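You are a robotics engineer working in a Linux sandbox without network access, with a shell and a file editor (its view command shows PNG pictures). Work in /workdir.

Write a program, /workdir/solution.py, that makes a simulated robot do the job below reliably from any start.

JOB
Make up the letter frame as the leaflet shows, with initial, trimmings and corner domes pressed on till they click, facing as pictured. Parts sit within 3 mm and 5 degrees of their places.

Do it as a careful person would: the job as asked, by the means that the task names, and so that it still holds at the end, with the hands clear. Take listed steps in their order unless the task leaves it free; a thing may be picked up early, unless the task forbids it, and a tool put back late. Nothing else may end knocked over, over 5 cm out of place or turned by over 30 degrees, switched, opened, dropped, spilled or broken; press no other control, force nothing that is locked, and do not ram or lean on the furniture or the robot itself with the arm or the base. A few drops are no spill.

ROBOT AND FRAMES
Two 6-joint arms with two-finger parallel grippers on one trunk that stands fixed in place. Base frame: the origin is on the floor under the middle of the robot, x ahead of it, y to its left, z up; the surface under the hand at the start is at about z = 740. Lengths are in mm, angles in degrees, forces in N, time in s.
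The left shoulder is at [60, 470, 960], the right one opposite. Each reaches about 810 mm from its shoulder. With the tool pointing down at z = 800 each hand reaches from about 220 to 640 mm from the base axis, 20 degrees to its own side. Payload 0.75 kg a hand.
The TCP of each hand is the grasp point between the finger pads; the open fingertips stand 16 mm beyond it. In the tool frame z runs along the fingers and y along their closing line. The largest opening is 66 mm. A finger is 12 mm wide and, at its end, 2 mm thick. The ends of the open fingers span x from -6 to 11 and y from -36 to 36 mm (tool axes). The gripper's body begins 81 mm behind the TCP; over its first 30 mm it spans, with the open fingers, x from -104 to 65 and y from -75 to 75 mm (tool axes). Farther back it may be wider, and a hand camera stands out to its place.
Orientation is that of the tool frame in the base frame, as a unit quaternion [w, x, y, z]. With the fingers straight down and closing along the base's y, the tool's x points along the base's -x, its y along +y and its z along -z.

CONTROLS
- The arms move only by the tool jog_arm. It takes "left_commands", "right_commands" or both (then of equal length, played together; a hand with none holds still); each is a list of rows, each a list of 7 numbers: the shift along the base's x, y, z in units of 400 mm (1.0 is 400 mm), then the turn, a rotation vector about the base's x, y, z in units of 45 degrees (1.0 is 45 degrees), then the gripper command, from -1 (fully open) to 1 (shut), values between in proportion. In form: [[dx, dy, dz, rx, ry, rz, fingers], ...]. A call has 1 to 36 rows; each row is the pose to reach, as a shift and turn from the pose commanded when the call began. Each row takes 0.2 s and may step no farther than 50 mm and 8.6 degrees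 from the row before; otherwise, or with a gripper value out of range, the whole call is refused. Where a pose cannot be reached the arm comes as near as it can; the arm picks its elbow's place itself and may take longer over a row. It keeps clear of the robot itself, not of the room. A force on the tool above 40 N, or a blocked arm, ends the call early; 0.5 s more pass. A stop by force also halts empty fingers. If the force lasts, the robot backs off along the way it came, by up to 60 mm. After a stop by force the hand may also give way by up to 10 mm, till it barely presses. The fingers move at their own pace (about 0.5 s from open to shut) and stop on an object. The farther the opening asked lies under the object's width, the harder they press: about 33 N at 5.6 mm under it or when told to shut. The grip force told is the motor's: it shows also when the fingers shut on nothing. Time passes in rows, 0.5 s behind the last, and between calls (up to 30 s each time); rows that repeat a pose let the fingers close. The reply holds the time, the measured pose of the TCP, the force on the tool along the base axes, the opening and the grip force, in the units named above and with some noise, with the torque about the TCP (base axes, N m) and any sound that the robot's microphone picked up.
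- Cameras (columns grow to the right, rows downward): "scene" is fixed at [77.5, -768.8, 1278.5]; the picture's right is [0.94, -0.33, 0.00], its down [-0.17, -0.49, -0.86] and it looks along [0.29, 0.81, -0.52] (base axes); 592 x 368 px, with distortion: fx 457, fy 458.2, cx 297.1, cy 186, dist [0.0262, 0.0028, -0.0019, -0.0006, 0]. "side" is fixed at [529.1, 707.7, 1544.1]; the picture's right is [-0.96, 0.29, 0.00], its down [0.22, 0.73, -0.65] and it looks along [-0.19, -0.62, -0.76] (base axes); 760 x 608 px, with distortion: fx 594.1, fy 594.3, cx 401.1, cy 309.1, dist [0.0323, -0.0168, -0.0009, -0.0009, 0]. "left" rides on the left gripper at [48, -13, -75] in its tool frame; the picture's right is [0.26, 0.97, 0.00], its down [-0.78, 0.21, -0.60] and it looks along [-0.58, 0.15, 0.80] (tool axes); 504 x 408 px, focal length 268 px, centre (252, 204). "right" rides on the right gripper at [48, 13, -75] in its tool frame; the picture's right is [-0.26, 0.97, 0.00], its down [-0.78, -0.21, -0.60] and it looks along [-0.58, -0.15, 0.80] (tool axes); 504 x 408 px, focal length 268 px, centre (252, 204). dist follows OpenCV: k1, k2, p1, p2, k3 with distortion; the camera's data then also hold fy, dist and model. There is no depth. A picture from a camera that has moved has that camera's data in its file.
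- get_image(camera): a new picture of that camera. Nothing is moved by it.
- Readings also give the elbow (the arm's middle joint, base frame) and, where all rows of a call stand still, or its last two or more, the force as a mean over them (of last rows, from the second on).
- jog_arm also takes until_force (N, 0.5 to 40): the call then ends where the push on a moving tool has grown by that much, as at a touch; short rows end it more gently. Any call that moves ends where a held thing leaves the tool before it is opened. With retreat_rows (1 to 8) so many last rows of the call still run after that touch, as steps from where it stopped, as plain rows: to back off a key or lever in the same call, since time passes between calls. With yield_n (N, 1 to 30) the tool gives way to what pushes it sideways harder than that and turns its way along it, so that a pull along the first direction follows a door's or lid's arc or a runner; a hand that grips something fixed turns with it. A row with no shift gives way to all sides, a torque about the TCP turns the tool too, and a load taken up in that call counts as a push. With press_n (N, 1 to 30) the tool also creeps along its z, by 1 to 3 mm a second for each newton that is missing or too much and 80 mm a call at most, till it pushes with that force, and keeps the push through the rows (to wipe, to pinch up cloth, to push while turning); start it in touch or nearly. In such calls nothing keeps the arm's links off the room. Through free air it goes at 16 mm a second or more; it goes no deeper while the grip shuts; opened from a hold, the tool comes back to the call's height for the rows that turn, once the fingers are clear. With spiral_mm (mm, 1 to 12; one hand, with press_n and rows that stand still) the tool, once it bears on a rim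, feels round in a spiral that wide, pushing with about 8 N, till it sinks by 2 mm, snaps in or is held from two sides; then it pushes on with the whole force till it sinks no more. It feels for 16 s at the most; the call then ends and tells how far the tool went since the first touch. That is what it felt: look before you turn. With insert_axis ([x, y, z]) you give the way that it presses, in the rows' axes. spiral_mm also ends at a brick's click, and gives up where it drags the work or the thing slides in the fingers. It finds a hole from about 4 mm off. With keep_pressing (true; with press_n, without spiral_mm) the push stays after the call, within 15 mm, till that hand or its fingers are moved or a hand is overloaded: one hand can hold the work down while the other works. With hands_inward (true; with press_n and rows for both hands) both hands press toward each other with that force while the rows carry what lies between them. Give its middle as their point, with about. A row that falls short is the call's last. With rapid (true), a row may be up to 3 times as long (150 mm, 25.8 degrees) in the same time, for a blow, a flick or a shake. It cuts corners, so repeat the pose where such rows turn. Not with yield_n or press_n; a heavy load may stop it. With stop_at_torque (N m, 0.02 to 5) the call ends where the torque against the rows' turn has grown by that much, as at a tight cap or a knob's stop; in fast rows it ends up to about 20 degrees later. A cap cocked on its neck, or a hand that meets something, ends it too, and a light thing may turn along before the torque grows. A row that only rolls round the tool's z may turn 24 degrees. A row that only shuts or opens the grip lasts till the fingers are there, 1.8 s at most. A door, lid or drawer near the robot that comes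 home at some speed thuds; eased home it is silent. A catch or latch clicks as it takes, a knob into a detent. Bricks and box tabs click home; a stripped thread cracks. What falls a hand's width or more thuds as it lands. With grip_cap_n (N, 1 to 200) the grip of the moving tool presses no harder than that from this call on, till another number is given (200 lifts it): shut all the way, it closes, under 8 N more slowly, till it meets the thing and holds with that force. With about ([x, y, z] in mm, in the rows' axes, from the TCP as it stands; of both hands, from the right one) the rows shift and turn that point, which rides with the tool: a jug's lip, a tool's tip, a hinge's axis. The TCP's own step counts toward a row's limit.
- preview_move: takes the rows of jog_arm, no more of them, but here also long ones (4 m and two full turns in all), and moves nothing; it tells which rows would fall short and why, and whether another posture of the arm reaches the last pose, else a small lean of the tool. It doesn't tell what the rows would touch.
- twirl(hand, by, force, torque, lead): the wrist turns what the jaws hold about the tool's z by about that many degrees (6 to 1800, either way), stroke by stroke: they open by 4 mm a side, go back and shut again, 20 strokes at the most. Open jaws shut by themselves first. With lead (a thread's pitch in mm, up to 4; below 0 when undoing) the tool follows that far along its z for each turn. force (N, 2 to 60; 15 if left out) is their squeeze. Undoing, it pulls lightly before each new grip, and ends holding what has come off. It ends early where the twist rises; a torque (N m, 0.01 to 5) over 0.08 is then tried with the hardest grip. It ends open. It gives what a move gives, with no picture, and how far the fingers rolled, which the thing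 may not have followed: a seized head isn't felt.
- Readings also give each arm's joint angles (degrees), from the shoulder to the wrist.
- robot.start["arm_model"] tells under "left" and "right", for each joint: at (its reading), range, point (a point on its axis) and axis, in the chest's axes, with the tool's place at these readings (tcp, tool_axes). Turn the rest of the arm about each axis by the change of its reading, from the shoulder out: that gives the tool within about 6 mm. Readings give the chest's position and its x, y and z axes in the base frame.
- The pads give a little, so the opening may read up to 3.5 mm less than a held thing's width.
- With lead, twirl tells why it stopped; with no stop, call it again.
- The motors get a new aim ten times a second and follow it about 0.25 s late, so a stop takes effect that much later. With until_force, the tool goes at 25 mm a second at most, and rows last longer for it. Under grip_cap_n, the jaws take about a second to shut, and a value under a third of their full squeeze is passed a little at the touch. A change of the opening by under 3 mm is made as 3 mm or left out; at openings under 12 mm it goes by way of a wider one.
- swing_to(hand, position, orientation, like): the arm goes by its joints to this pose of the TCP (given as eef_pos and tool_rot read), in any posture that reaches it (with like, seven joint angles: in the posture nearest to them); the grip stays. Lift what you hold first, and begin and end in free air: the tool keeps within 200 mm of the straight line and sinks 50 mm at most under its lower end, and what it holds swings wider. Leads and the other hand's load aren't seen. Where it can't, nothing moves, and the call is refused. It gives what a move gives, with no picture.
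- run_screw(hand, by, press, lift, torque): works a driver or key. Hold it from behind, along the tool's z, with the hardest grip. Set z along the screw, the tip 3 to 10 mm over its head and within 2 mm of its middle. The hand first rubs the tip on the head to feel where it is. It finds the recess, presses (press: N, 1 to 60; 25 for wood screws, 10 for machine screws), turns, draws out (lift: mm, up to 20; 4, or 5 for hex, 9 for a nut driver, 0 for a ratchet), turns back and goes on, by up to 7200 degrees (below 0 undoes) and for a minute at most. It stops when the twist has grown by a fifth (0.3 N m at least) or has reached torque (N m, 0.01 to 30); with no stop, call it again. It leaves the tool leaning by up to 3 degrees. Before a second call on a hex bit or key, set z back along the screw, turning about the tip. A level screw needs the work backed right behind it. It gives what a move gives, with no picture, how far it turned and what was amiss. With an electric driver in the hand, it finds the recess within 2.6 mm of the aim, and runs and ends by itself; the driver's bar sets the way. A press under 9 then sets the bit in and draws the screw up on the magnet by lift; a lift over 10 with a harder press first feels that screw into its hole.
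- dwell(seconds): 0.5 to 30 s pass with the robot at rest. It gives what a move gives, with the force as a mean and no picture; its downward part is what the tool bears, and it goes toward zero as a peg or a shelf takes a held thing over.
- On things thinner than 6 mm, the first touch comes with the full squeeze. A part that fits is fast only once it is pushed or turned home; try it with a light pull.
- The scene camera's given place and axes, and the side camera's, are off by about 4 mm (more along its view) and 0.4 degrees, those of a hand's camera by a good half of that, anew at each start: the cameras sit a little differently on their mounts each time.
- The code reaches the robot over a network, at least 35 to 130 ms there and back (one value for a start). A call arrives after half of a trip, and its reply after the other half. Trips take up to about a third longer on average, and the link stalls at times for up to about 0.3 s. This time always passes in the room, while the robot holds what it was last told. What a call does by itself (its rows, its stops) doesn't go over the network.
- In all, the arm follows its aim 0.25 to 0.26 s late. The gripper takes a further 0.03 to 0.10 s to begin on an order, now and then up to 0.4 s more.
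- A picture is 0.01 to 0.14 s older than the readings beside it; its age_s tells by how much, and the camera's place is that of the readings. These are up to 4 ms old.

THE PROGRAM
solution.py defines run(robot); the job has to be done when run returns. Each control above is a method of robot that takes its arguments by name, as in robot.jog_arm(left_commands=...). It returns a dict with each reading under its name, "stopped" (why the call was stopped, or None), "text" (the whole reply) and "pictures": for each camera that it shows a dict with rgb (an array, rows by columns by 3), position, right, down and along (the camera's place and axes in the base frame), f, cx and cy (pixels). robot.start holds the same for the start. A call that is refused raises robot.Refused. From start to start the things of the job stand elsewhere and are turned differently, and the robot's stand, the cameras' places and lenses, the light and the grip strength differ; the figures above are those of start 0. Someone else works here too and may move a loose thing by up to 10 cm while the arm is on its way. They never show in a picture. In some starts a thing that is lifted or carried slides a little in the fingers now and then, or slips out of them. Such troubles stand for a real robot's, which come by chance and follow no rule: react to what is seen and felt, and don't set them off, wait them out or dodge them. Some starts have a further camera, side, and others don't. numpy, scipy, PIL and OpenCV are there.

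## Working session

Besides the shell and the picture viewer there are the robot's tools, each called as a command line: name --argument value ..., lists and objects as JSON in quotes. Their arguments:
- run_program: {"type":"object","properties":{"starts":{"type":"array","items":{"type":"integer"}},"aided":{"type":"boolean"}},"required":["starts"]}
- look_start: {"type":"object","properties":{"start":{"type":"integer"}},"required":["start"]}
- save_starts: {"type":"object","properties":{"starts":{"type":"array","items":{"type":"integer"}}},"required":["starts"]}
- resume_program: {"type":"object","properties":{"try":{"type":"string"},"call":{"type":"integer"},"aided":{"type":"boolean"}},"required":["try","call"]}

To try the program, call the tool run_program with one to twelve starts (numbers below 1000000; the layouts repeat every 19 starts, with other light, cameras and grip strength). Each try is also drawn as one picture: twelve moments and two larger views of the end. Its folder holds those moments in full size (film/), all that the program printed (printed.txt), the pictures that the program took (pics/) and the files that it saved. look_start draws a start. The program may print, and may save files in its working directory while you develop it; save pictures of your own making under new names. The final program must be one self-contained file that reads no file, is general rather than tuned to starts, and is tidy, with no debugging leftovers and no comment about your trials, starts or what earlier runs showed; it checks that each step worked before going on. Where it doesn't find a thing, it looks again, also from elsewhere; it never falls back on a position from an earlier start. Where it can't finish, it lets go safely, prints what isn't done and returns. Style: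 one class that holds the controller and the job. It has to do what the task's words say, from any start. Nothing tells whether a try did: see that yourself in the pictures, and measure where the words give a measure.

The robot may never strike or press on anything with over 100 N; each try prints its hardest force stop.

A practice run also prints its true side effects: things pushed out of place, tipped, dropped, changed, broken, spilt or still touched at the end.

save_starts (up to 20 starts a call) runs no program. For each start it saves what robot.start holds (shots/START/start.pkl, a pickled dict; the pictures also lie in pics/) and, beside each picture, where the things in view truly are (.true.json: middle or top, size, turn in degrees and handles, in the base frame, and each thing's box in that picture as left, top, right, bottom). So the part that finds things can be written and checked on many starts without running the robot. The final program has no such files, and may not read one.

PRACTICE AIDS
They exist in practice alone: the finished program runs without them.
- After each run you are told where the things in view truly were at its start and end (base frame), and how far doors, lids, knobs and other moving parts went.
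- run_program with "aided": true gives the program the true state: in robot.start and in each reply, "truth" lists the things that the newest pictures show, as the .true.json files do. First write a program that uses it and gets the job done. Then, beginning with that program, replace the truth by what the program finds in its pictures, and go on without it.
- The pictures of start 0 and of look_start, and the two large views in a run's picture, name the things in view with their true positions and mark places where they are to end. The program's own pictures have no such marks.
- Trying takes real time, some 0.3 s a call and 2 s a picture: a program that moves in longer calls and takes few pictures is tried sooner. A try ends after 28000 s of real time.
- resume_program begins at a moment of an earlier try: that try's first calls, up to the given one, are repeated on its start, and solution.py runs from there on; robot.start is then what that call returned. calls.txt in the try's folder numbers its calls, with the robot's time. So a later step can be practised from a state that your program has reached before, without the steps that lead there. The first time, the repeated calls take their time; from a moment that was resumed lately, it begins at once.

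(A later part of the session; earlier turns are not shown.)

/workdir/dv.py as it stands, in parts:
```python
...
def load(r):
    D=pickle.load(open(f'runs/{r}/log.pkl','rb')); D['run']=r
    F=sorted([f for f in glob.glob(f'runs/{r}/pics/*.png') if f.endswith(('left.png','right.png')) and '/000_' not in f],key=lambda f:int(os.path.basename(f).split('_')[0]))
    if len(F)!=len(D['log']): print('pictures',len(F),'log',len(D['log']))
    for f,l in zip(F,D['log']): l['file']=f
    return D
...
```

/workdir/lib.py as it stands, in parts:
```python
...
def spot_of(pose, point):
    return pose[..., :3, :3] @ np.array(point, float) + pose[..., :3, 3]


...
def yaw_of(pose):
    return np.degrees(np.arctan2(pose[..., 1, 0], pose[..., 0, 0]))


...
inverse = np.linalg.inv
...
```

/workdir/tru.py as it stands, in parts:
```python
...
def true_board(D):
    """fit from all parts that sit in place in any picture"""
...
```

```bash
cd /workdir && cat src/dev.py src/e12.py src/z_run.py; cat tr.py dv.py tru.py; python3 tr.py 021_start35
```

```text
# ---- development wrapper
import pickle, time, traceback
np.set_printoptions(precision=2,suppress=True,linewidth=220)
class Tap:
    def __init__(s,robot): s.r=robot; s.start=robot.start; s.Refused=robot.Refused; s.n=0; s.last=None
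    def __getattr__(s,k):
        def f(**kw):
            s.n+=1; r=getattr(s.r,k)(**kw); s.last=r
            if k!='get_image':
                for ln in r['text'].split('\n'):
                    if not ln.startswith(('left','right','chest','time_s','stops so','stopped in')): OUT.append(f'   >> {s.n} {ln[:200]}')
            return r
        return f
OUT=[]
def fmt(v):
    if isinstance(v,(float,np.floating)): return f'{v:.2f}'
    if isinstance(v,(tuple,list)): return '('+' '.join(map(fmt,v))+')'
    if isinstance(v,np.ndarray): return '['+' '.join(f'{x:.1f}' for x in v.ravel())+']'
    return str(v)
class Dev(FrameMaker):
    TRIES=5
    def __init__(s,robot): s.log=[]; s.tag=''; s.truth=None; s.pushes=None; super().__init__(Tap(robot))
    def trace(s,*v): OUT.append(f'{s.robot.n} '+' '.join(map(fmt,v)))
    def look(s,hand):
        import sys
        v=super().look(hand); r=s.robot.last; s.truth=r.get('truth'); v.n=s.robot.n; f=sys._getframe(1); tag=f.f_code.co_name
        if tag=='look_at': tag=f.f_back.f_code.co_name
        s.log.append(dict(n=s.robot.n,tag=tag,name=s.tag,hand=hand,q=s.readings(hand),now={k:v for k,v in s.now.items() if k.startswith(hand)},err=s.errors[hand].copy(),board=s.board.copy(),w=s.now[hand+'_gripper_width'],truth=s.truth,green=s.green[hand],focal=v.focal,
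                          held=s.held and (s.held.part.kind.name,s.held.pose.copy()),parts=[(p.kind.name,None if p.pose is None else p.pose.copy(),p.done) for p in s.parts],tray=s.tray,riser=s.riser))
        return v
    def play(s,hand,path,opening=None,**k):
        try: super().play(hand,path,opening,**k)
        finally:
            if s.pushes is not None: s.pushes.append((*(spot_of(s.tool(hand),s.pp)-s.p0),s.now[hand+'_ft_force'][2]))
    def bear_down(s,hand,point,forces,floor):
        s.pp=point; s.p0=spot_of(s.tool(hand),point); s.pushes=[]
        try: return super().bear_down(hand,point,forces,floor)
        finally: s.trace('   push',' '.join(f'{p[2]:.1f}/{p[3]:.0f}' for p in s.pushes),'side',np.array(s.pushes[-1][:2])); s.pushes=None
    def fit_part(s,name,place): s.tag=name; s.trace('=====',name,place[:2,3],'cpu',round(time.process_time())); s.fit2(name,place)
    def fit2(s,name,place):
        try: super().fit_part(name,place)
        except RuntimeError as e:
            s.trace('FAILED',e); print('FAILED',e); s.fails=getattr(s,'fails',0)+1
            if s.fails>2: raise
    def share_out(s,chart,wanted):
        r=super().share_out(chart,wanted); s.trace('survey',r,[(p.kind.name[:7],None if p.pose is None else np.r_[p.pose[:2,3],yaw_of(p.pose)].round()) for p in wanted]); return r
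    def prepare(s):
        super().prepare()
        for h in HANDS:
            M=[project(Record(pose=camera_pose(h,x.joints,s.errors[h]),**vars(x)),moved(s.board,PEGS)[x.numbers])-x.pixels for x in s.sightings if x.hand==h]
            s.trace(h,len(M),'rms',float(np.sqrt((np.vstack(M)**2).mean())),s.errors[h][:12],s.errors[h][24:])
        s.trace('board',s.board[:3,3],yaw_of(s.board))
    def save(s):
        open('trace.txt','w').write('\n'.join(OUT)+'\n')
        pickle.dump(dict(log=s.log,errors=s.errors,board=s.board,sight=s.sightings,start=s.robot.start.get('truth')),open('log.pkl','wb'))
def run(robot):
    b=Dev(robot)
    try: b.do_job()
    except Exception: traceback.print_exc()
    finally: b.save(); print('calls',b.robot.n,'pictures',len(b.log),'cpu',round(time.process_time()))


def run(robot):
    FrameMaker(robot).do_job()
import sys,re
# compact trace: one line per pick
L=open(f'runs/{sys.argv[1]}/trace.txt').read().split('\n'); lo,hi=(int(sys.argv[2]),int(sys.argv[3])) if len(sys.argv)>2 else (0,10**9); o=''; n=0
for l in L:
    m=re.match(r'\s*(>> )?(\d+) +(.*)',l)
    if not m: continue
    n=int(m[2]); t=m[3]
    if not lo<=n<=hi: continue
    t=re.sub(r'(?<![\d])-0\.0\b','0',t); t=re.sub(r'\b0\.(\d)',r'.\1',t); t=t.replace('heard: ','*').replace(' rest None','').replace(' lean 0','').replace('.00','')
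    if t.startswith('====='): o+=f'\n{n} '+t[4:]
    elif t.startswith('inspect'): o+=f'\n  {n} '+re.sub(r'inspect [a-z ]+','I ',t)
    elif t.startswith('survey'): o+=f'\n  {n} '+t[:12]
    elif t.startswith('push'):
        if '-v' in sys.argv or len(t.split())>8: o+=' | '+t[5:].replace(' side','')
    elif t.startswith(('hover','placed','FAILED')): o+=f'\n      {n} '+t
    else: o+=' | '+t
print(o)
from lib import *
import pickle,sys,glob,time,os
from mont import mont
np.set_printoptions(precision=2,suppress=True,linewidth=220)
def load(r):
    D=pickle.load(open(f'runs/{r}/log.pkl','rb')); D['run']=r
    F=sorted([f for f in glob.glob(f'runs/{r}/pics/*.png') if f.endswith(('left.png','right.png')) and '/000_' not in f],key=lambda f:int(os.path.basename(f).split('_')[0]))
    if len(F)!=len(D['log']): print('pictures',len(F),'log',len(D['log']))
    for f,l in zip(F,D['log']): l['file']=f
    return D
def picture(D,l):
    return dict(rgb=cv2.imread(l['file'])[...,::-1],f=267.5,cx=252.,cy=204.)
def view(D,l):
    e=l.get('err',D['errors'][l['hand']]); h=l['hand']
    v=make_view(picture(D,l),camera_pose(h,l['q'],e),camera_mount(h,e),l['w']); v.tool=v.pose@inverse(camera_mount(h,e)); v.green=l.get('green',D.get('green',{}).get(h)); return v
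def draw(v,shape,pose,size=130,zoom=3,at=None,label=None):
    c=project(v,moved(pose,np.array([[0,0,6.]])))[0] if at is None else at
    M=np.array([[-zoom,0,size*zoom/2+zoom*c[0]],[0,-zoom,size*zoom/2+zoom*c[1]]]); im=np.uint8(cv2.warpAffine(255*(v.image[...,::-1]/255)**.8,M,(int(size*zoom),)*2,flags=cv2.INTER_CUBIC).clip(0,255))
    p,n=contour(v,shape,pose)
    for q in project(v,moved(pose,p))@M[:,:2].T+M[:,2]: cv2.circle(im,tuple(np.int32(q*8)),6,(255,0,255) if zoom<0 else (0,0,255),-1,cv2.LINE_AA,3)
    if label: cv2.putText(im,label,(3,14),0,.45,(0,255,255),1)
    return im
DATA=['013_start104','014_start107','014_start106','014_start100','014_start116']

def greens(D):
    D['green']={}; P=moved(D['board'],level_loop(list(product(range(-90,91,15),range(-70,71,14))),0))
    for h in HANDS:
        C=[]
        for l in D['log']:
            if l['tag']=='cal' and l['hand']==h:
                v=view(D,l); px=project(v,P); C.append(sample(v.image,px)[sample(v.clear,px)>0])
        D['green'][h]=np.median(np.vstack(C),0)

def recal(D):
    b=FrameMaker.__new__(FrameMaker); b.errors=dict(D['errors']); b.board=D['board']; b.sightings=list(D['sight']); b.fingertips={}
    for _ in range(2):
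        for h in HANDS:
            V=[view(D,l) for l in D['log'] if l['hand']==h and l['tag'] in('cal','calibrate') and l['w']>65]
            b.fingertips[h]=Record(pixels=fingertips_in(V,camera_mount(h,b.errors[h])),focal=267.5,centre=V[0].centre)
        b.adjust_calibration()
    D['old']=D['errors']; D['errors']=b.errors; D['board']=b.board
    for l in D['log']: l['old']=l.pop('err',None)
    return b
from dv import *
NAME={'mount card':'card','dotted initial':'initial'}
def tname(x): return NAME.get(x['name'],x['name'])
def true_board(D):
    """fit from all parts that sit in place in any picture"""
    B=D['board']; seen={}
    for l in D['log']:
        for x in l['truth'] or []:
            for k,(n,u,v,z,y) in enumerate(STEPS):
                if tname(x)==n and x['tilt']==0 and abs(x['foot_top_z'][0]-748-z)<.6 and norm(np.array(x['centre'][:2])-spot_of(B,(u,v,0))[:2])<7: seen[k]=x['centre'][:2]
    K=sorted(seen); P=np.array([STEPS[k][1:3] for k in K],float); Q=np.array([seen[k] for k in K])
    f=lambda p:(moved(flat(p[0],p[1],748,p[2]),np.c_[P,0*P[:,0]])[:,:2]-Q).ravel()
    r=least_squares(f,[B[0,3],B[1,3],yaw_of(B)],loss='soft_l1',f_scale=.5)
    return flat(r.x[0],r.x[1],748,r.x[2]),r.fun.reshape(-1,2),K
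 | left 12 rms .23 [.1 .6 -.6 1.9 1.5 -.6 .0 -.2 -.5 1.8 -.2 0] [1.1 .0 -.8 -.1 .1 .1] | right 12 rms .21 [.2 .9 -.5 -.9 -.6 1.3 .0 .7 -1.0 .9 .6 0] [-.1 .6 .7 -.2 -.3 -.1] | board [536.6 -26.4 747.9] -89.65
  133 survey False
  156 survey False
  180 survey False
180 = card [.0 18.0] cpu 48
  183 I .79 .91 [363.0 0 750.0] 3.70 [1.0 0] | plan right 2.10 tilt 30 | above right .88 [0 .7] - | rise .56 | shut 57.40 .58 [2.8 .4] .70
      213 hover .78 [0 -.1] .13 -.03 57.40 | at [.6 1.2 3.8] | set 0 0 .24 0
      234 placed .71 [.0 0 0] .05
234 = initial [.0 18.0] cpu 49
  237 I .68 .62 [343.5 -109.2 740.0] 1.77 [-.5 -1.2] | plan right 3.55 tilt 45 | above right .62 [.4 1.2] -.25 | rise 1.01 | shut 27.20 .46 [1.3 .0] -3.74
      273 hover .82 [.1 0] -.31 .13 27.10 | at [1.8 -.7 -.3] | set 0 0 6.34 0
      295 hover .79 [0 -.1] .02 .17 27.10 | at [.6 -.2 -.1] | -1.8/7 -1.8/7 -1.9/9 -1.9/11 -1.4/2 [1.2 .6] | set 1.70 0 5.01 0
      309 hover .71 [-.1 -.1] .35 .37 27.10 | at [-2.0 .2 -.7] | set -1.70 0 5.32 0
      320 hover .71 [-.1 -.1] .22 .41 27.10 | at [1.6 2.4 -.4] | set .50 1.70 6.22 0
      336 hover .60 [-.3 -.1] .57 .39 27.10 | at [-.2 -1.5 -.6] | *snap | -1.2/5 -1.4/6 -2.2/8 -5.2/7 -5.3/9 -5.7/13 -5.9/16 -6.0/17 -6.2/5 [.5 .5] | set .50 -1.70 .36 1
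      355 placed .69 [.8 -.1 0] .54
355 = yellow bead [-30.0 -47.0] cpu 53
  380 survey False
  404 survey False
  428 survey False
  453 survey False
  478 survey False
  501 survey False
  525 survey False
  549 survey False
  574 survey False
  598 survey False
  622 survey False
  647 survey False
  670 survey False
  694 survey False
  719 survey False
      719 FAILED the yellow bead would not go on
719 = white bead [.0 -47.0] cpu 151
  722 I .75 .95 [520.6 -270.3 744.0] -140.44 [.6 -.3] | plan right .40 tilt 15 | above right .94 [.5 .1] 1 | rise -.93 | shut 17.20 .69 [0 -.3] -1.11
      762 hover .78 [-.2 .2] .92 .15 17.20 | at [-.1 .0 1.4] | *snap | -2.3/4 -6.3/2 -7.1/7 -7.2/10 -7.2/11 -7.4/14 -7.5/15 -8.5/15 -8.6/1 [.9 .4] | set 0 0 -.08 2
      787 placed .95 [.2 .0 .0] 1
787 = blue bead [30.0 -47.0] cpu 153
  790 I .40 .91 [413.5 -348.6 744.0] -50.39 [1.5 -.6] | plan right .20 tilt 10 | above right .91 [0 -.4] 2 | rise -1.15 | shut 17 .72 [1.0 .0] -.74
      812 hover .67 [-.2 .1] -.08 1.23 17 | at [-.2 -.7 -1.6] | *snap | -.4/6 -4.7/8 -4.9/13 -4.8/13 -4.9/14 -6.0/16 -6.0/4 [.1 .8] | set 0 0 -.63 3
      830 placed .89 [.5 .5 .0] 2
830 = large rose [67.0 43.0] cpu 154
  833 I .48 .87 [531.0 -328.0 744.0] -79.83 [1.0 .0] | plan right .85 tilt 25 | above right .65 [.1 -.4] -.57 | rise -.84 | shut 26.80 .59 [1.0 -.2] .17
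      857 hover .56 [-.1 -.1] .27 .27 26.80 | at [-.7 -.6 -1.5] | *snap | -.9/6 -1.1/5 -1.3/7 -5.1/6 -6.6/10 -6.4/2 [.3 .7] | set 0 0 -1.13 4
      872 placed .67 [.8 -.4 0] .37
872 = small rose [50.0 8.0] cpu 155
  875 I .63 .87 [462.1 -280.6 744.0] -49.80 [.1 -.6] | plan right .48 tilt 20 | above right .68 [.2 -.5] -.34 | rise -.65 | shut 21.10 .67 [-.1 -.2] -.29
      900 hover .63 [.1 -.1] -.10 .39 21.10 | at [1.4 -.1 1.5] | *snap | -3.2/4 -3.5/6 -7.7/7 -7.8/11 -8.8/12 -8.9/7 [-.4 -.4] | set 0 0 -.29 5
      913 placed .69 [-.2 .4 0] -.89
913 = medium rose [74.0 -19.0] cpu 156
  916 I .45 .86 [492.3 -453.3 744.0] -70.01 [.3 -1.3] | plan right .12 tilt 10 | above right .65 [.1 -.2] -.05 | rise -1.35 | shut 23.40 .69 [-.3 -.1] .17
      948 hover .67 [.1 -.1] -.33 .09 23.40 | at [-.1 .3 -1.4] | *snap | -1.0/5 -1.1/4 -5.5/8 -6.4/13 -6.3/8 [.7 .0] | set 0 0 -.81 6
      966 placed .77 [.3 .2 0] -.98
966 = small rose [-52.0 -4.0] cpu 157
  969 I .68 .86 [610.3 -432.1 744.0] 60.28 [.3 -2.1] | plan right 4.87 tilt  rest ([336.8 -57.6 740.0] -149.65) | above right .67 [.3 -.4] .15 | rise -1.74 | shut 21.10 .65 [-.2 -.1] -.32
      998 hover .66 [.0 0] .02 -.18 21.10
  1011 I .40 .82 [337.8 -54.3 740.0] -150.14 [1.0 3.3] | plan left .87 tilt 25 | above left .67 [-.4 -.5] .02 | rise .29 | shut 21.10 .63 [.7 .1] .29
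      1045 hover .68 [0 .1] .06 -.25 21.10 | at [-.3 .3 -5.1] | *snap | set 0 0 -.42 7
      1066 placed .76 [-.4 -.1 0] .32
1066 = large rose [-67.0 -43.0] cpu 160
  1070 I .43 .87 [424.0 -406.1 744.0] -9.85 [2.0 -.1] | plan right 1.43 tilt 30 | above right .60 [.5 -.9] -.59 | rise -1.04 | shut 26.90 .58 [1.1 -.3] -.11
      1097 hover .51 [-.1 .1] -.23 -.30 26.90 | at [-.3 .2 -1.3] | *snap | -.4/6 -4.2/5 -4.5/9 -5.3/12 -5.4/2 [.8 .3] | set 0 0 .35 8
      1110 placed .67 [-.1 .3 0] -.75
1110 = butterfly [-62.0 40.0] cpu 161
  1113 I .32 .67 [600.7 -374.4 744.0] -114.76 [.7 -.4] | plan right 9.92 tilt 5 rest ([336.8 -57.6 740.0] 150.35) | above right .55 [.2 .3] -.16 | rise -1.65 | shut 25.10 .59 [-.1 -.2] -.15
      1141 hover .58 [-.1 .2] -.04 .27 25.10
  1157 I .23 .66 [337.1 -58.2 740.0] 150.45 [.3 -.6] | plan left 5.86 tilt 45 | above left .58 [-.2 -.5] -.17 | rise .52 | shut 36.80 .72 [-.7 .1] -.06
      1190 hover .65 [.1 .5] .43 .07 36.70 | at [-1.5 1.3 -2.5] | *snap | set 0 0 -.17 9
      1202 placed .63 [-.3 .8 .0] -.53
1202 = leaf sprig [59.0 -50.0] cpu 165
  1206 I .57 .70 [580.5 -259.8 744.0] -29.97 [.5 -1.8] | plan right 11.56 tilt 15 rest ([336.8 -57.6 740.0] -29.65) | above right .80 [-.3 .1] .07 | rise -.91 | shut 10.20 .16 [3.2 .7] 1.40
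  1236 I .53 .72 [587.5 -260.9 744.0] -37.30 [7.0 -1.1] | plan right 11.56 tilt 15 rest ([336.8 -57.6 740.0] -29.65) | above right .78 [-.5 -.2] .30 | rise -.95 | shut 14 .57 [1.2 -.3] 5.90
      1273 hover .85 [-.1 .2] .13 4.72 14
  1285 I .32 .80 [337.7 -57.1 740.0] -38.96 [1.0 .5] | plan left 7.31 tilt 45 | above left .73 [.5 -.4] -.08 | rise .27 | shut  .12 [2.6 .4] 1.24
  1310 I .23 .83 [356.4 -66.5 740.0] -18.80 [18.6 -9.4]
  1313 I .27 .81 [356.7 -66.4 740.0] -18.81 [.3 .1] | plan left 7.66 tilt 40 | above left .78 [.7 .5] .14 | rise .48 | shut  .06 [-2.0 .4] .96
  1335 I .23 .83 [373.9 -70.6 740.0] 34.62 [17.2 -4.2] | plan right 15.58 tilt 15 rest ([336.8 -57.6 740.0] -29.65) | above right .77 [1.1 .4] .40 | rise .21 | shut 13.90 .76 [.7 -.3] -2.23
      1360 hover .80 [.2 .0] -1.16 -.04 13.90
      1376 FAILED the leaf sprig would not go on
1376 = long moulding [.0 79.0] cpu 169
  1381 I .70 .82 [512.2 146.2 740.0] 15.04 [.2 -1.8] | plan left 21.01 tilt  rest ([336.0 77.4 740.0] 45.35) | above left .76 [1.2 1.0] .26 | rise -.36 | shut 21.10 .57 [.5 .3] .09
      1403 hover .62 [.1 -.3] -.24 -.04 21.10
  1419 I .73 .84 [335.3 76.2 740.0] 45.40 [-.7 -1.2] | plan right 17.03 tilt 30 lean -12 | above right .62 [1.3 1.0] .13 | rise 1.10 | shut 21.10 .56 [-.8 -.1] -.04
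      1444 hover .61 [0 .4] -.29 -.16 21.10 | at [.5 -1.5 3.4] | -6.0/2 -9.9/5 -11.2/10 -11.1/8 -11.4/14 -21.5/8 -21.6/5 [.1 -.4] | set 0 0 .85 9
      1460 placed .55 [-.5 .5 0] .08
1460 = long moulding [.0 -79.0] cpu 173
  1464 I .80 .84 [470.0 358.9 740.0] 1.03 [4.0 .9] | plan left 1.21 tilt 15 | above left .72 [-.4 .5] .10 | rise -.21 | shut 21.10 .74 [-.1 -.1] .28
      1493 hover .66 [.0 -.1] -.08 - 21.10 | at [.4 .4 -2.6] | -3.0/3 -6.0/3 -8.7/4 -11.6/4 -13.3/2 -14.5/4 -14.8/4 -16.7/5 -16.4/2 [-.8 -.8] | set 0 0 -.28 9
      1517 placed .75 [-.6 1.0 0] -.23
1517 = short moulding [-104.0 .0] cpu 175
  1520 I .82 .78 [459.3 240.4 740.0] .35 [-.7 .4] | plan left .70 tilt 10 | above left .64 [-.6 .3] .08 | rise -.17 | shut 21.10 .76 [.0 -.1] .09
      1547 hover .71 [.0 .0] -.03 .05 21 | at [.0 -.4 .6] | -2.1/3 -4.4/2 -6.9/2 -9.0/2 -10.8/2 -13.5/3 -11.7/0 [.9 -1.0] | set 0 0 .14 9
      1563 placed .71 [-1.0 .5 0] .19
1563 = short moulding [104.0 .0] cpu 176
  1567 I .80 .80 [450.2 310.0 740.0] 176.20 [.2 .0] | plan left 4.64 tilt  rest ([336.2 47.4 740.0] 60.35) | above left .64 [-1.1 .2] .14 | rise -.77 | shut 21.10 .71 [.2 .0] .03
      1593 hover .58 [.0 0] - .04 21.10
  1604 I .76 .70 [334.6 46.9 740.0] 60.44 [-1.5 -.5] | plan right .47 tilt 15 | above right .61 [1.1 .7] -.04 | rise .90 | shut 21.10 .61 [2.0 -.2] -.07
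      1642 hover .47 [-.1 .3] .31 -.15 21.10 | at [-.6 -.8 -.8] | -.3/5 -1.3/8 -5.0/3 -9.0/5 -12.6/5 -12.6/1 [.4 -.5] | set 0 0 -.40 9
      1666 placed .52 [-2.0 -1.4 0] .07
1666 = corner dome [-104.0 79.0] cpu 179
  1669 I .38 .81 [404.0 -291.2 744.0] -4.26 [2.0 .8] | plan right 5.62 tilt 5 rest ([406.6 -27.2 740.0] -89.65) | above right .81 [0 .4]  | rise -1.25 | shut 15.10 .76 [.1 0] 
      1702 hover .66 [.2 -.2] -.18 - 15.10
  1714 I .28 .86 [406.3 -27.3 740.0] 3.67 [-.3 -.1] | plan left 1.62 tilt 30 | above left .93 [0 -.2]  | rise .03 | shut 15 .73 [2.1 -.2] -
      1738 hover .70 [.3 -.2] -.87  15 | at [-1.3 0 -1.0] | -.7/7 -.8/7 -6.2/9 -6.4/13 -8.2/13 -8.2/7 [-.4 .7] | set 0 0 -2.17 9
      1753 placed .50 [1.4 .5 .0]  | -.4/8 -.7/13 -.8/16 -1.1/19 -1.5/26 -1.6/30 -1.7/32 .2/2 [.6 .6] | pressed left .54 [1.1 -.2 .0] 2.18 9 | after .31 [-4.3 1.0] 
  1776 I .26 .21 [649.7 85.5 740.0] 2.30 [34.7 7.5]
  1779 I .27 .27 [650.9 89.9 740.0] 7.97 [1.2 4.3]
  1804 survey False
  1827 survey False
  1851 survey False
  1855 I .35 .19 [656.2 86.7 740.0] 1.98 [.2 -1.3]
  1877 survey False
  1901 survey False
  1926 survey False
  1931 I .34 .20 [657.3 87.6 740.0] -4.48 [1.3 -.4]
  1954 survey False
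  1977 survey False
  2000 survey False
      2000 FAILED the corner dome would not go on
```

```bash
cd /workdir && ls runs/021_start35 runs/021_start35/film; cat runs/021_start35/printed.txt | head -20; grep -n "survey" runs/021_start35/trace.txt | head -2 | cut -c1-900; python3 - <<'E'
from tru import *
D=load('021_start35')
for l in D['log']:
    if l['n'] in range(1690,1780): 
        print(l['n'],l['tag'],l['hand'],[ (x['centre'],x['tilt']) for x in (l['truth'] or []) if 'dome' in x['name']], os.path.basename(l['file']))
print([(x['name'],x['centre']) for x in D['start']])
E
```

```text
runs/021_start35:
calls.txt
film
film.png
log.pkl
pics
printed.txt
solution.py
trace.txt

runs/021_start35/film:
00_0s.png
01_61s.png
02_190s.png
03_314s.png
04_500s.png
05_768s.png
06_1219s.png
07_1508s.png
08_1854s.png
09_2286s.png
10_3122s.png
11_3577s.png
FAILED the yellow bead would not go on
FAILED the leaf sprig would not go on
FAILED the corner dome would not go on
Stopped: the corner dome would not go on
Not done: yellow bead, leaf sprig, corner dome, corner dome, corner dome, corner dome
calls 2001 pictures 367 cpu 200
4:133 survey False ((card [362.0 0.0 6.0]) (initial [344.0 -108.0 0.0]) (yellow  None) (white b [520.0 -270.0 0.0]) (blue be [414.0 -348.0 0.0]) (large r [424.0 -406.0 0.0]) (small r [462.0 -280.0 0.0]) (medium  [492.0 -452.0 0.0]) (small r [610.0 -432.0 0.0]) (large r [530.0 -328.0 0.0]) (butterf [598.0 -374.0 -110.0]) (leaf sp [580.0 -258.0 -36.0]) (long mo [468.0 358.0 0.0]) (long mo [510.0 146.0 16.0]) (short m [450.0 310.0 175.0]) (short m [460.0 240.0 0.0]) (corner  [484.0 -394.0 0.0]) (corner  [540.0 -384.0 0.0]) (corner  [404.0 -292.0 0.0]) (corner  [472.0 -338.0 0.0]))
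5:156 survey False ((card [362.0 0.0 6.0]) (initial [344.0 -108.0 0.0]) (yellow  None) (white b [520.0 -272.0 0.0]) (blue be [414.0 -348.0 0.0]) (large r [424.0 -406.0 0.0]) (small r [462.0 -280.0 0.0]) (medium  [492.0 -452.0 0.0]) (small r [610.0 -430.0 0.0]) (large r [530.0 -328.0 0.0]) (butterf [600.0 -374.0 -110.0]) (leaf sp [580.0 -258.0 -36.0]) (long mo [510.0 146.0 16.0]) (long mo [468.0 358.0 0.0]) (short m [450.0 310.0 175.0]) (short m [458.0 240.0 0.0]) (corner  [472.0 -338.0 0.0]) (corner  [540.0 -384.0 0.0]) (corner  [402.0 -292.0 0.0]) (corner  [432.0 -458.0 0.0]))
1694 grip right [([402.0, -293.0, 751.0], 0), ([432.0, -465.0, 751.0], 0), ([471.0, -340.0, 751.0], 0), ([540.0, -388.0, 751.0], 0)] 1762_right.png
1697 grip right [([402.0, -294.0, 751.0], 0), ([432.0, -465.0, 751.0], 0), ([471.0, -340.0, 751.0], 0), ([540.0, -388.0, 751.0], 0)] 1765_right.png
1702 check_hold right [([410.0, -30.0, 786.0], 1), ([432.0, -465.0, 751.0], 0), ([471.0, -340.0, 751.0], 0), ([540.0, -388.0, 751.0], 0)] 1770_right.png
1714 inspect right [([408.0, -30.0, 747.0], 0), ([432.0, -465.0, 751.0], 0), ([471.0, -340.0, 751.0], 0), ([540.0, -388.0, 751.0], 0)] 1782_right.png
1718 pick_up left [([408.0, -30.0, 747.0], 0), ([432.0, -465.0, 751.0], 0), ([471.0, -340.0, 751.0], 0), ([540.0, -388.0, 751.0], 0)] 1786_left.png
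1731 grip left [([408.0, -30.0, 747.0], 0), ([432.0, -465.0, 751.0], 0), ([471.0, -340.0, 751.0], 0), ([540.0, -388.0, 751.0], 0)] 1799_left.png
1734 grip left [([409.0, -30.0, 747.0], 0), ([432.0, -465.0, 751.0], 0), ([471.0, -340.0, 751.0], 0), ([540.0, -388.0, 751.0], 0)] 1802_left.png
1738 check_hold left [([618.0, 71.0, 816.0], 1), ([432.0, -465.0, 751.0], 0), ([471.0, -340.0, 751.0], 0), ([540.0, -388.0, 751.0], 0)] 1806_left.png
1753 install left [([614.0, 75.0, 770.0], 37), ([432.0, -465.0, 751.0], 0), ([471.0, -340.0, 751.0], 0), ([540.0, -388.0, 751.0], 0)] 1821_left.png
1757 press_home left [([614.0, 75.0, 770.0], 37), ([432.0, -465.0, 751.0], 0), ([471.0, -340.0, 751.0], 0), ([540.0, -388.0, 751.0], 0)] 1825_left.png
1773 install left [([668.0, 77.0, 748.0], 90), ([432.0, -465.0, 751.0], 0), ([471.0, -340.0, 751.0], 0), ([540.0, -388.0, 751.0], 0)] 1841_left.png
1776 inspect left [([668.0, 77.0, 748.0], 90), ([432.0, -465.0, 751.0], 0), ([471.0, -340.0, 751.0], 0), ([540.0, -388.0, 751.0], 0)] 1844_left.png
1779 inspect left [([668.0, 77.0, 748.0], 90), ([432.0, -465.0, 751.0], 0), ([471.0, -340.0, 751.0], 0), ([540.0, -388.0, 751.0], 0)] 1847_left.png
[('long moulding', [514.0, 143.0, 746.0]), ('short moulding', [462.0, 237.0, 746.0]), ('long moulding', [473.0, 355.0, 746.0]), ('short moulding', [453.0, 306.0, 746.0]), ('mount card', [365.0, -3.0, 752.0]), ('dotted initial', [344.0, -112.0, 746.0]), ('corner dome', [402.0, -293.0, 751.0]), ('corner dome', [431.0, -465.0, 751.0]), ('corner dome', [471.0, -341.0, 751.0]), ('corner dome', [539.0, -388.0, 751.0]), ('large rose', [530.0, -331.0, 755.0]), ('large rose', [421.0, -408.0, 755.0]), ('small rose', [461.0, -283.0, 753.0]), ('small rose', [608.0, -435.0, 753.0]), ('medium rose', [490.0, -455.0, 754.0]),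 ('leaf sprig', [588.0, -268.0, 753.0])]
```

```bash
cd /workdir && cat mont.py && python3 - <<'E'
from tru import *
D=load('021_start35')
L=[l for l in D['log'] if l['n'] in (1734,1738,1753,1757)]
S=[l for l in D['log'] if 100<l['n']<135]
print([(l['n'],l['tag'],l['hand']) for l in S])
ims=[cv2.imread(l['file']) for l in L+S[-4:-2]]
cv2.imwrite('t.png',np.vstack([np.hstack(ims[:3]),np.hstack(ims[3:6])]))
E
```

```text
import cv2, numpy as np
def mont(ims, cols, labels=None):
    h=max(i.shape[0] for i in ims); w=max(i.shape[1] for i in ims)
    rows=(len(ims)+cols-1)//cols
    M=np.zeros((rows*h,cols*w,3),np.uint8)
    for k,i in enumerate(ims):
        i=i.copy()
        if i.ndim==2: i=cv2.cvtColor(i,cv2.COLOR_GRAY2BGR)
        if labels: cv2.putText(i,str(labels[k]),(4,16),0,0.55,(0,255,255),2)
        M[k//cols*h:k//cols*h+i.shape[0],k%cols*w:k%cols*w+i.shape[1]]=i
    return M
[(102, 'calibrate', 'right'), (106, 'calibrate', 'right'), (109, 'calibrate', 'right'), (113, 'survey', 'left'), (116, 'survey', 'left'), (120, 'survey', 'left'), (124, 'survey', 'right'), (127, 'survey', 'right'), (130, 'survey', 'right'), (133, 'survey', 'right')]
```

View /workdir/t.png

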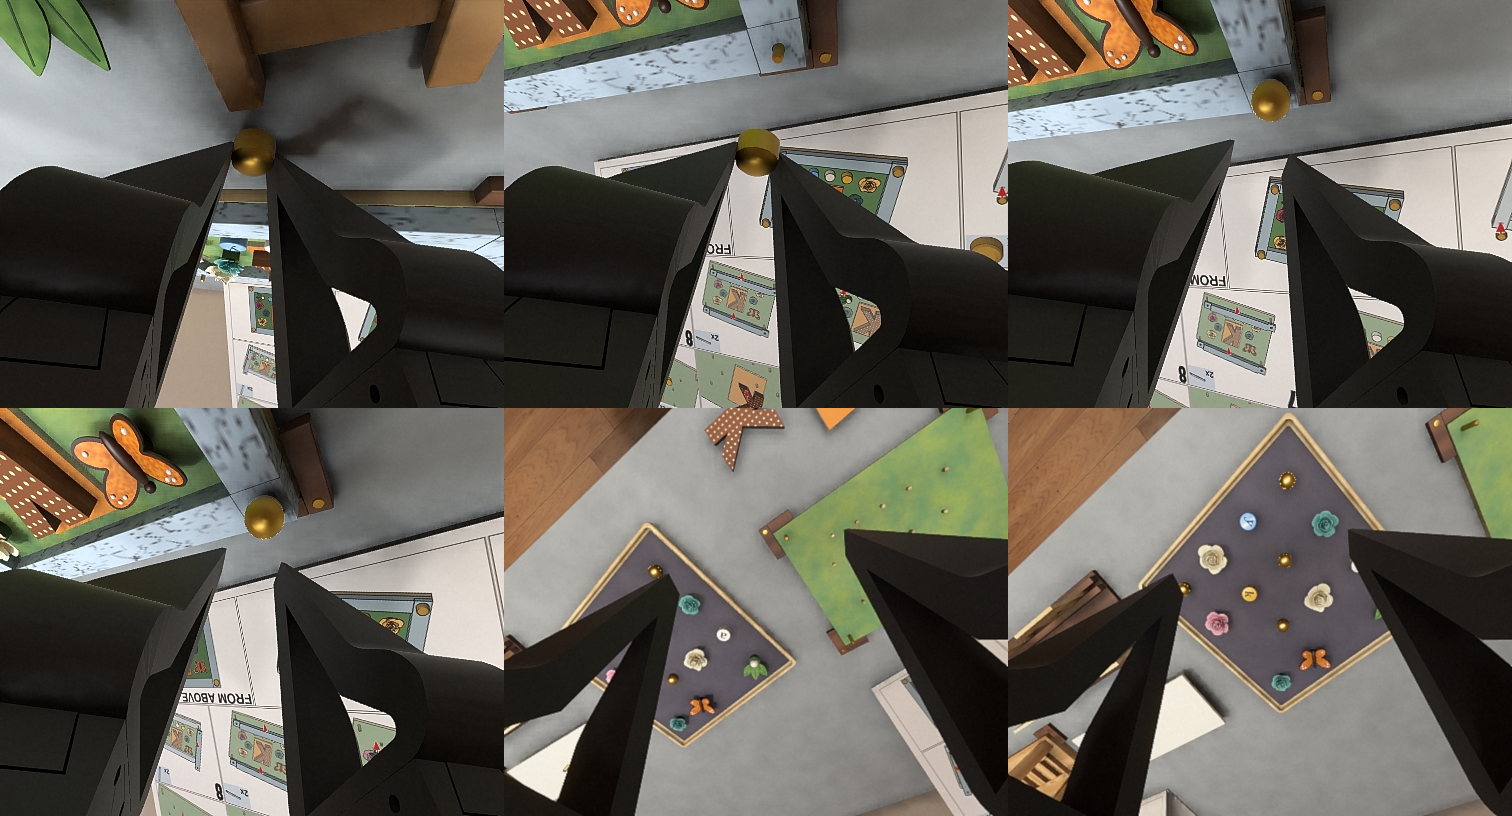

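```bash
cd /workdir && for r in 021_start33 021_start38 020_start33 020_start38 019_start19 019_start21; do echo "#### $r"; python3 tr.py $r | awk '/^[0-9]+ = /{p=($0 ~ /sprig/)} p' | cut -c1-330; done
```

```text
#### 021_start33
1016 = leaf sprig [59.0 -50.0] cpu 93
  1020 I .52 .70 [587.1 -194.7 744.0] -40.86 [1.1 3.3] | plan right 9.37 tilt 15 rest ([334.2 2.4 740.0] -15.61) | above right .79 [.5 .1] -.44 | rise .35 | shut 13.90 .53 [3.0 -.4] 2.23
      1062 hover .75 [.3 -.2] -.55 -.30 13.90
  1076 I .31 .85 [334.4 3.2 740.0] -19.01 [.2 .7] | plan left 4.60 tilt 40 | above left .75 [.2 .0]  | rise -.12 | shut 13.90 .80 [3.3 -.1] -.03
      1103 hover .88 [.1 .0] -.66 -.23 13.90 | at [1.0 -1.0 .5] | *snap | -.3/4 -1.4/8 -5.6/6 -6.7/8 -6.4/2 [1.5 .2] | set 0 0 .84 10
      1127 placed .63 [1.5 .7 .0] 3.23
#### 021_start38
963 = leaf sprig [59.0 -50.0] cpu 60
  968 I .53 .80 [477.0 -184.4 744.0] -47.15 [3.0 3.6] | plan right 6.24 tilt 15 rest ([297.3 -5.9 740.0] -.05) | above right .80 [-.1 -.1] .29 | rise -.12 | shut 14 .38 [.2 -1.1] -11.74
      996 hover .70 [-.1 .1] -.18 -.24 14
  1011 I .31 .83 [298.0 -5.4 740.0] 17.46 [.6 .5] | plan left 2.22 tilt 35 | above left .72 [.8 .6] -.17 | rise .23 | shut 14 .61 [4.6 .2] 1.87
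      1034 hover .80 [.1 .1] -.81 -.38 14 | at [-.6 -.1 -.8] | *snap | -.5/6 -2.3/6 -2.4/9 -2.8/10 -4.9/6 -6.5/9 -6.9/12 -8.0/13 -7.9/-0 [-.5 -.8] | set 0 0 -1.80 11
      1054 placed .65 [-.2 -.3 .0] -1.72
#### 020_start33
1272 = leaf sprig [59.0 -50.0] cpu 94
  1276 I .51 .72 [587.5 -194.1 744.0] -40.88 [1.5 1.9] | plan right 9.29 tilt 15 rest ([334.9 2.4 740.0] -15.50) | above right .79 [.6 -.1 0] -.22 | shut .32 14.10 .59 [-2.7 -.6 -.7] 2.63
  1319 I .32 .83 [334.0 3.0 740.0] -16.17 [-.9 .5] | plan left 4.46 tilt 50 | above left .75 [.4 .0 .3] -.18 | shut .87 13.70 .82 [.9 .0 .1] -.11
      1351 hover .89 px .13 [.1 0 -.1] [.0 .7 .0] 13.70 | peg .67 [0 .0] | scene .65 [-.2 .4 .3] [.4 -.2 -.2] | *snap | -.8/7 -1.0/7 -1.6/11 -7.1/8 -7.2/4 [.2 .5] | set 0 0 -.01 10
      1367 placed .61 [1.2 .7 .1] -.56
#### 020_start38
1022 = leaf sprig [59.0 -50.0] cpu 85
  1026 I .54 .79 [476.3 -184.9 744.0] -47.16 [2.3 3.1] | plan right 6.50 tilt 15 rest ([286.5 -6.3 740.0] -45.07) | above right .81 [-.3 -.4 .3] .14 | shut 1.14 14 .78 [-.9 -.1 -.3] .48
  1056 I .32 .84 [286.3 -5.9 740.0] -45.32 [-.2 .4] | plan left 2.25 tilt 15 | above left .78 [-.2 .6 .4] -.29 | shut .73 14 .58 [-1.3 .0 .3] .07
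      1087 hover .92 px .47 [-.3 0 .2] [.0 -.5 .0] 14 | peg .76 [.1 .0] | scene .57 [.4 .6 .3] [.2 .1 -.1] | *snap | -.3/8 -.9/9 -5.2/8 -5.4/11 -7.0/14 -6.9/3 [-.3 .3] | set 0 0 -.54 10
      1104 placed .64 [.5 -.1 .0] -3.85
#### 019_start19
566 = leaf sprig
  570 I .47 .76 [488.5 -176.5 744.0] -48.39 [14.5 11.5] | -.2/15 -.2/16 -.2/18 -.3/21 -.4/27 -.4/29 -.5/33 0/4 [.0 -.1] | pressed right .76 [0 -.2 -1.6] .63 0
  594 I .52 .77 [488.4 -176.6 744.0] -48.89 [-.1 -.1] | tilt 40 | above right .76 [.5 -.9 .4] -.44 | shut 1.79 14 .70 [-1.6 .2 2.9] .05 | force 9.40 | lifted .93 [-.2 0 .0] 14 | -.1/5 -.2/6 -.4/8 -.6/9 -2.2/9 -2.3/11 -2.4/14 -2.5/17 -1.9/2 [.7 .7] | cap 14 14 11.60 | cap 18 14 18.20 | cap 22 14 19 | cap 26 13.70 25.20 | cap 30 1
#### 019_start21
476 = leaf sprig
  479 I .54 .69 [558.3 -194.8 744.0] -45.60 [-1.7 7.2] | -3.3/11 -3.4/12 -3.7/19 -3.8/20 -4.0/24 -4.1/28 -4.3/26 -4.2/27 -3.0/2 [-.9 -.5] | pressed right .75 [1.1 .1 -.6] -3.23 0
  503 I .56 .68 [558.7 -194.7 744.0] -45.75 [.3 .1] | tilt 15 | above right .74 [.8 .8 -.2] -.57 | shut -2.24 14.40 .11 [-.9 3.3 -.4] .32
```

```bash
cd /workdir && for r in 021_start33 021_start38; do echo "#### $r"; python3 tr.py $r 0 99999 -v | awk '/^[0-9]+ = /{p=($0 ~ /dome/)} p' | grep -v survey | cut -c1-400 | head -24; done
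```

```text
#### 021_start33
1413 = corner dome [-104.0 79.0] cpu 105
  1416 I .38 .78 [407.7 -190.8 744.0] -2.54 [1.7 1.2] | plan right 4.94 tilt  rest ([334.2 2.4 740.0] -90.61) | above right .82 [.5 .5] - | -1.5/5 -1.6/7 -1.4/2 [-.4 -.4] | rise .11 | shut 14.90 .72 [-.1 -.2] 
      1442 hover .67 [-.1 .8] -1.98  14.90 | 0/6 0/2 [.2 -.1]
  1455 I .26 .91 [334.2 1.4 740.0] 3.67 [.0 -1.0] | plan left .94 tilt 25 | above left .90 [-.1 -.4] - | -.1/7 .2/2 [-.4 .3] | rise -.22 | shut 14.90 .49 [1.8 .3] -
      1479 hover .63 [.0 -.2] .64  14.90 | at [.6 .4 -.7] | -3.5/3 -4.7/6 -4.8/9 -4.9/10 -5.0/12 -5.1/15 -5.4/15 -5.0/3 [.4 -.3] | set 0 0 .88 10
      1495 placed .81 [-.6 -2.0 .0]  | *snap | -.4/9 -.6/12 -1.5/14 -1.1/4 [.1 0] | pressed left .77 [1.9 -.5 .0] .94 11 | after .78 [-.4 -1.1] -
1518 = corner dome [104.0 79.0] cpu 107
  1522 I .37 .76 [466.7 -250.1 744.0] -2.68 [2.7 -.1] | plan right 1.27 tilt 30 | above right .89 [.4 .0]  | -.2/8 .1/2 [.2 .2] | rise .82 | shut 14.90 .81 [.5 .6] 
      1547 hover .63 [-.3 .2] -  14.90 | at [-.3 0 -1.8] | -2.7/4 -3.4/5 -3.5/6 -3.9/9 -4.0/12 -5.5/10 -5.6/11 -6.3/14 -6.8/14 -4.5/2 [1.1 .6] | set 0 0 -1.66 11
      1572 placed .87 [-1.1 2.6 .0] - | -.5/8 -.8/14 -1.6/15 -1.6/16 -1.6/17 -1.8/22 -2.0/26 -2.1/30 .3/3 [.8 .6] | pressed right .83 [3.2 1.1 .0] -.57 11 | after .85 [-1.1 2.6] 
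  1607 I .22 .26 [624.5 -84.4 740.0] -38.51 [12.3 5.1]
  1657 I .36 .84 [526.3 -310.2 744.0] 5.27 [2.3 -.2] | plan right 1.27 tilt 30 | above right .90 [.2 -.2] - | -.1/9 .1/4 [.1 0] | rise .83 | shut 14.70 .73 [1.0 .1] 
      1684 hover .58 [.0 -.1] .05  14.70 | at [2.5 1.1 6.4] | -.4/10 -1.3/14 -1.3/14 -2.4/16 -3.0/14 -2.4/8 [1.3 -.1] | set 0 0 10.41 11
      1708 hover .51 [-.1 2.0] 1.78  14.90 | at [.4 -.4 6.6] | *snap | -.2/10 -2.1/12 -2.2/14 -9.4/12 -9.6/10 [-1.1 -1.1] | set -1.70 0 4.24 12
      1719 hover .35 [0 5.7] -.71 - 14.90
      1722 hover .34 [0 5.7] -.49  14.90 | -.1/8 .0/4 [.2 .1]
  1739 I .37 .81 [526.0 -306.2 744.0] 6.20 [-.3 4.0] | plan right 1.27 tilt 30 | above right .90 [.3 -.5] - | -.2/7 -.1/4 [.0 .0] | rise .87 | shut 15.10 .74 [1.3 .5] -
      1762 hover .58 [.2 -.3] .07  15.10 | at [1.6 2.4 5.0] | -.3/11 -1.3/12 -1.3/12 -1.8/14 -1.7/7 [.5 -.1] | set 0 0 10.22 12
      1785 hover .51 [.8 1.0] -3.50  15.10 | at [-.3 -.6 4.9] | -.7/10 -.7/10 -1.5/12 -2.6/12 -3.4/15 -4.6/14 -5.0/15 -7.5/15 -8.3/16 -8.6/17 -9.1/18 -9.5/19 -9.2/10 [-.7 -.1] | set -1.70 0 2.42 12
      1815 placed .90 [-.1 2.3 .0] - | -.4/9 -.7/11 -.9/16 -.9/17 -1.1/22 -1.2/26 -1.0/31 .9/2 [1.6 1.4] | pressed right .87 [2.0 .9 .0] -.69 12 | after .83 [.2 2.0] 
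  1845 I .21 .27 [620.1 -85.8 740.0] -9.46 [7.9 3.7]
      1893 FAILED the corner dome would not go on
1893 = corner dome [-104.0 -79.0] cpu 117
  1897 I .21 .40 [534.8 -141.2 740.0] 11.82 [.8 4.8]
#### 021_start38
1287 = corner dome [-104.0 79.0] cpu 72
  1292 I .33 .76 [298.2 -162.6 744.0] -1.23 [.2 1.4] | plan left 1.71 tilt 30 | above left .84 [.5 .7] - | -.1/6 4.9/2 [1.3 -3.3] | rise .11 | shut 15.20 .39 [.3 -.1] -
      1324 hover .31 [.3 .0] -3.36 - 15.20 | at [-.2 -.1 .1] | -1.4/4 -3.4/3 -5.0/3 -5.5/7 -5.5/9 -5.9/11 -6.1/12 -7.2/13 -7.5/15 -7.1/2 [-.1 .5] | set 0 0 -.41 11
      1344 placed .76 [1.0 -1.3 0] - | *snap | -3.3/7 -3.6/13 -4.6/11 -4.5/5 [-1.0 .8] | pressed left .79 [.5 .7 0] -.78 12 | after .83 [.3 -.6] 
1358 = corner dome [104.0 79.0] cpu 73
  1362 I .34 .71 [351.2 -227.3 744.0] -.10 [1.2 .7] | plan right .49 tilt 20 | above right .87 [-.1 .3]  | -.1/10 -.1/7 [.1 .1] | rise .19 | shut 14.80 .78 [.4 -.2] 
      1391 hover .69 [.0 .3] -1.72 - 14.80 | at [.3 -.4 .0] | -.7/4 -.9/4 -5.5/4 -5.8/10 -6.2/12 -6.6/13 -8.2/15 -9.6/13 -8.7/2 [.8 .7] | set 0 0 -2.62 12
      1418 placed .81 [-1.4 2.1 .0] - | *snap | -1.4/7 -1.4/8 -1.8/12 -2.2/16 -3.0/19 -2.1/3 [.2 .2] | pressed right .85 [1.9 .9 .0] -.25 13 | after .77 [-.5 1.0] -
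1437 = corner dome [-104.0 -79.0] cpu 74
  1440 I .33 .71 [403.8 -292.2 744.0] 1.34 [1.8 -.2] | plan right 2.89 tilt 40 | above right .86 [.2 .3]  | -.1/5 -.1/3 [.1 -.1] | rise .54 | shut 14.80 .65 [.3 0] 
      1466 hover .61 [.0 .1] -1.24  14.80 | at [.2 -.3 -.9] | -.1/8 -4.3/8 -5.9/12 -6.2/12 -6.1/12 -6.6/14 -6.9/16 -6.2/1 [-.2 1.0] | set 0 0 -.81 13
      1492 placed .70 [1.9 -2.5 .0] - | -1.2/6 -1.3/8 -1.4/12 -1.6/16 -1.7/19 -2.2/19 -2.3/22 -2.3/26 -1.4/10 [.1 -.6] | pressed left .89 [.4 1.3 0] -.16 13 | after .84 [.6 -.9] -
  1521 I .04 .54 [358.3 174.3 747.8] 90.84 [-.2 1.3] | plan left 102 tilt 
      1521 FAILED no grip brings the corner dome to its place
1521 = corner dome [104.0 -79.0] cpu 75
  1524 I .04 .54 [358.1 174.4 747.8] 75.28 [-.2 .1] | plan left 102.11 tilt 10
      1524 FAILED no grip brings the corner dome to its place
```

```bash
cd /workdir && python3 - <<'E'
from tru import *
for r,ns in (('021_start33',(1495,1499,1518,1572,1576,1604,1815,1842)),('021_start38',(1344,1358,1418,1437,1492,1496,1518))):
    D=load(r); B,res,K=true_board(D); print(r,B[:2,3],yaw_of(B),'est',D['board'][:2,3],yaw_of(D['board']))
    for l in D['log']:
        if l['tag'] in('install','press_home') and l['name']=='corner dome':
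            print(l['n'],l['tag'],l['hand'],[ (x['name'][:2],spot_of(inverse(B),x['centre']).round(1).tolist(),x['tilt'],x['foot_top_z']) for x in (l['truth'] or []) if 'dome' in x['name'] and x['centre'][2]>755])
    print([ (x['name'][:2],spot_of(inverse(B),x['centre']).round(1).tolist(),x['tilt'],x['foot_top_z']) for x in (l['truth'] or []) if 'mould' in x['name']])
    print([x for x in l['truth'] if 'dome' in x['name']][0])
E
```

```text
021_start33 [538.04  19.96] -89.97920089513545 est [534.31  15.32] -90.60970561381036
1495 install left [('co', [-103.0, 79.0, 20.0], 0, [761.0, 775.0])]
1498 press_home left [('co', [-103.0, 79.0, 20.0], 0, [761.0, 775.0])]
1518 install left [('co', [-103.0, 79.0, 19.0], 0, [760.0, 773.0])]
1572 install right [('co', [-104.0, 79.0, 19.0], 0, [760.0, 773.0]), ('co', [104.0, 79.9, 20.0], 0, [761.0, 775.0])]
1575 press_home right [('co', [-104.0, 79.0, 19.0], 0, [760.0, 773.0]), ('co', [104.0, 79.9, 20.0], 0, [761.0, 775.0])]
1603 install right [('co', [-104.0, 79.0, 19.0], 0, [760.0, 773.0]), ('co', [104.0, 79.9, 20.0], 0, [761.0, 775.0])]
1815 install right [('co', [-105.0, 79.0, 19.0], 0, [760.0, 773.0]), ('co', [103.0, 79.9, 19.0], 0, [760.0, 773.0])]
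1818 press_home right [('co', [-105.0, 79.0, 19.0], 0, [760.0, 773.0]), ('co', [103.0, 79.9, 19.0], 0, [760.0, 773.0])]
1842 install right [('co', [-105.0, 79.0, 19.0], 0, [760.0, 773.0]), ('co', [103.0, 79.9, 19.0], 0, [760.0, 773.0])]
[('lo', [-1.0, 80.0, 6.0], 0, [748.0, 760.0]), ('sh', [-104.0, 0.0, 6.0], 0, [748.0, 760.0]), ('lo', [-0.1, -79.0, 6.0], 0, [748.0, 760.0]), ('sh', [104.0, -0.1, 6.0], 0, [748.0, 760.0])]
{'name': 'corner dome', 'centre': [617.0, 125.0, 767.0], 'size': [16.0, 16.0, 13.0], 'yaw': -93.0, 'tilt': 0, 'foot_top_z': [760.0, 773.0]}
021_start38 [438.04  70.87] -89.9997846321886 est [437.38  68.94] -90.05270292949996
1344 install left [('co', [-103.1, 79.0, 20.0], 0, [761.0, 775.0])]
1347 press_home left [('co', [-103.1, 79.0, 20.0], 0, [761.0, 775.0])]
1358 install left [('co', [-103.1, 80.0, 19.0], 0, [760.0, 773.0])]
1418 install right [('co', [-103.1, 80.0, 19.0], 0, [760.0, 773.0]), ('co', [103.9, 80.0, 20.0], 0, [761.0, 775.0])]
1422 press_home right [('co', [-103.1, 80.0, 19.0], 0, [760.0, 773.0]), ('co', [103.9, 80.0, 20.0], 0, [761.0, 775.0])]
1437 install right [('co', [-103.1, 80.0, 19.0], 0, [760.0, 773.0]), ('co', [104.9, 80.0, 19.0], 0, [760.0, 773.0])]
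1492 install right [('co', [-104.1, 79.0, 19.0], 0, [760.0, 773.0]), ('co', [103.9, 79.0, 19.0], 0, [760.0, 773.0]), ('co', [-104.1, -79.0, 20.0], 0, [761.0, 775.0])]
1496 press_home left [('co', [-104.1, 79.0, 19.0], 0, [760.0, 773.0]), ('co', [103.9, 79.0, 19.0], 0, [760.0, 773.0]), ('co', [-104.1, -79.0, 20.0], 0, [761.0, 775.0])]
1518 install left [('co', [-104.1, 79.0, 19.0], 0, [760.0, 773.0]), ('co', [103.9, 79.0, 19.0], 0, [760.0, 773.0]), ('co', [-103.1, -79.0, 20.0], 0, [761.0, 775.0])]
[('lo', [-0.1, 79.0, 6.0], 0, [748.0, 760.0]), ('sh', [-104.1, -0.0, 6.0], 0, [748.0, 760.0]), ('lo', [-0.1, -79.0, 6.0], 0, [748.0, 760.0]), ('sh', [104.9, -0.0, 6.0], 0, [748.0, 760.0])]
{'name': 'corner dome', 'centre': [517.0, 175.0, 767.0], 'size': [16.0, 16.0, 13.0], 'yaw': -3.0, 'tilt': 0, 'foot_top_z': [760.0, 773.0]}
```

```bash
cd /workdir && grep -H -B3 -A3 "left the tool" runs/*/trace.txt | cut -c1-230 | head -90
```

```text
(no output)
```

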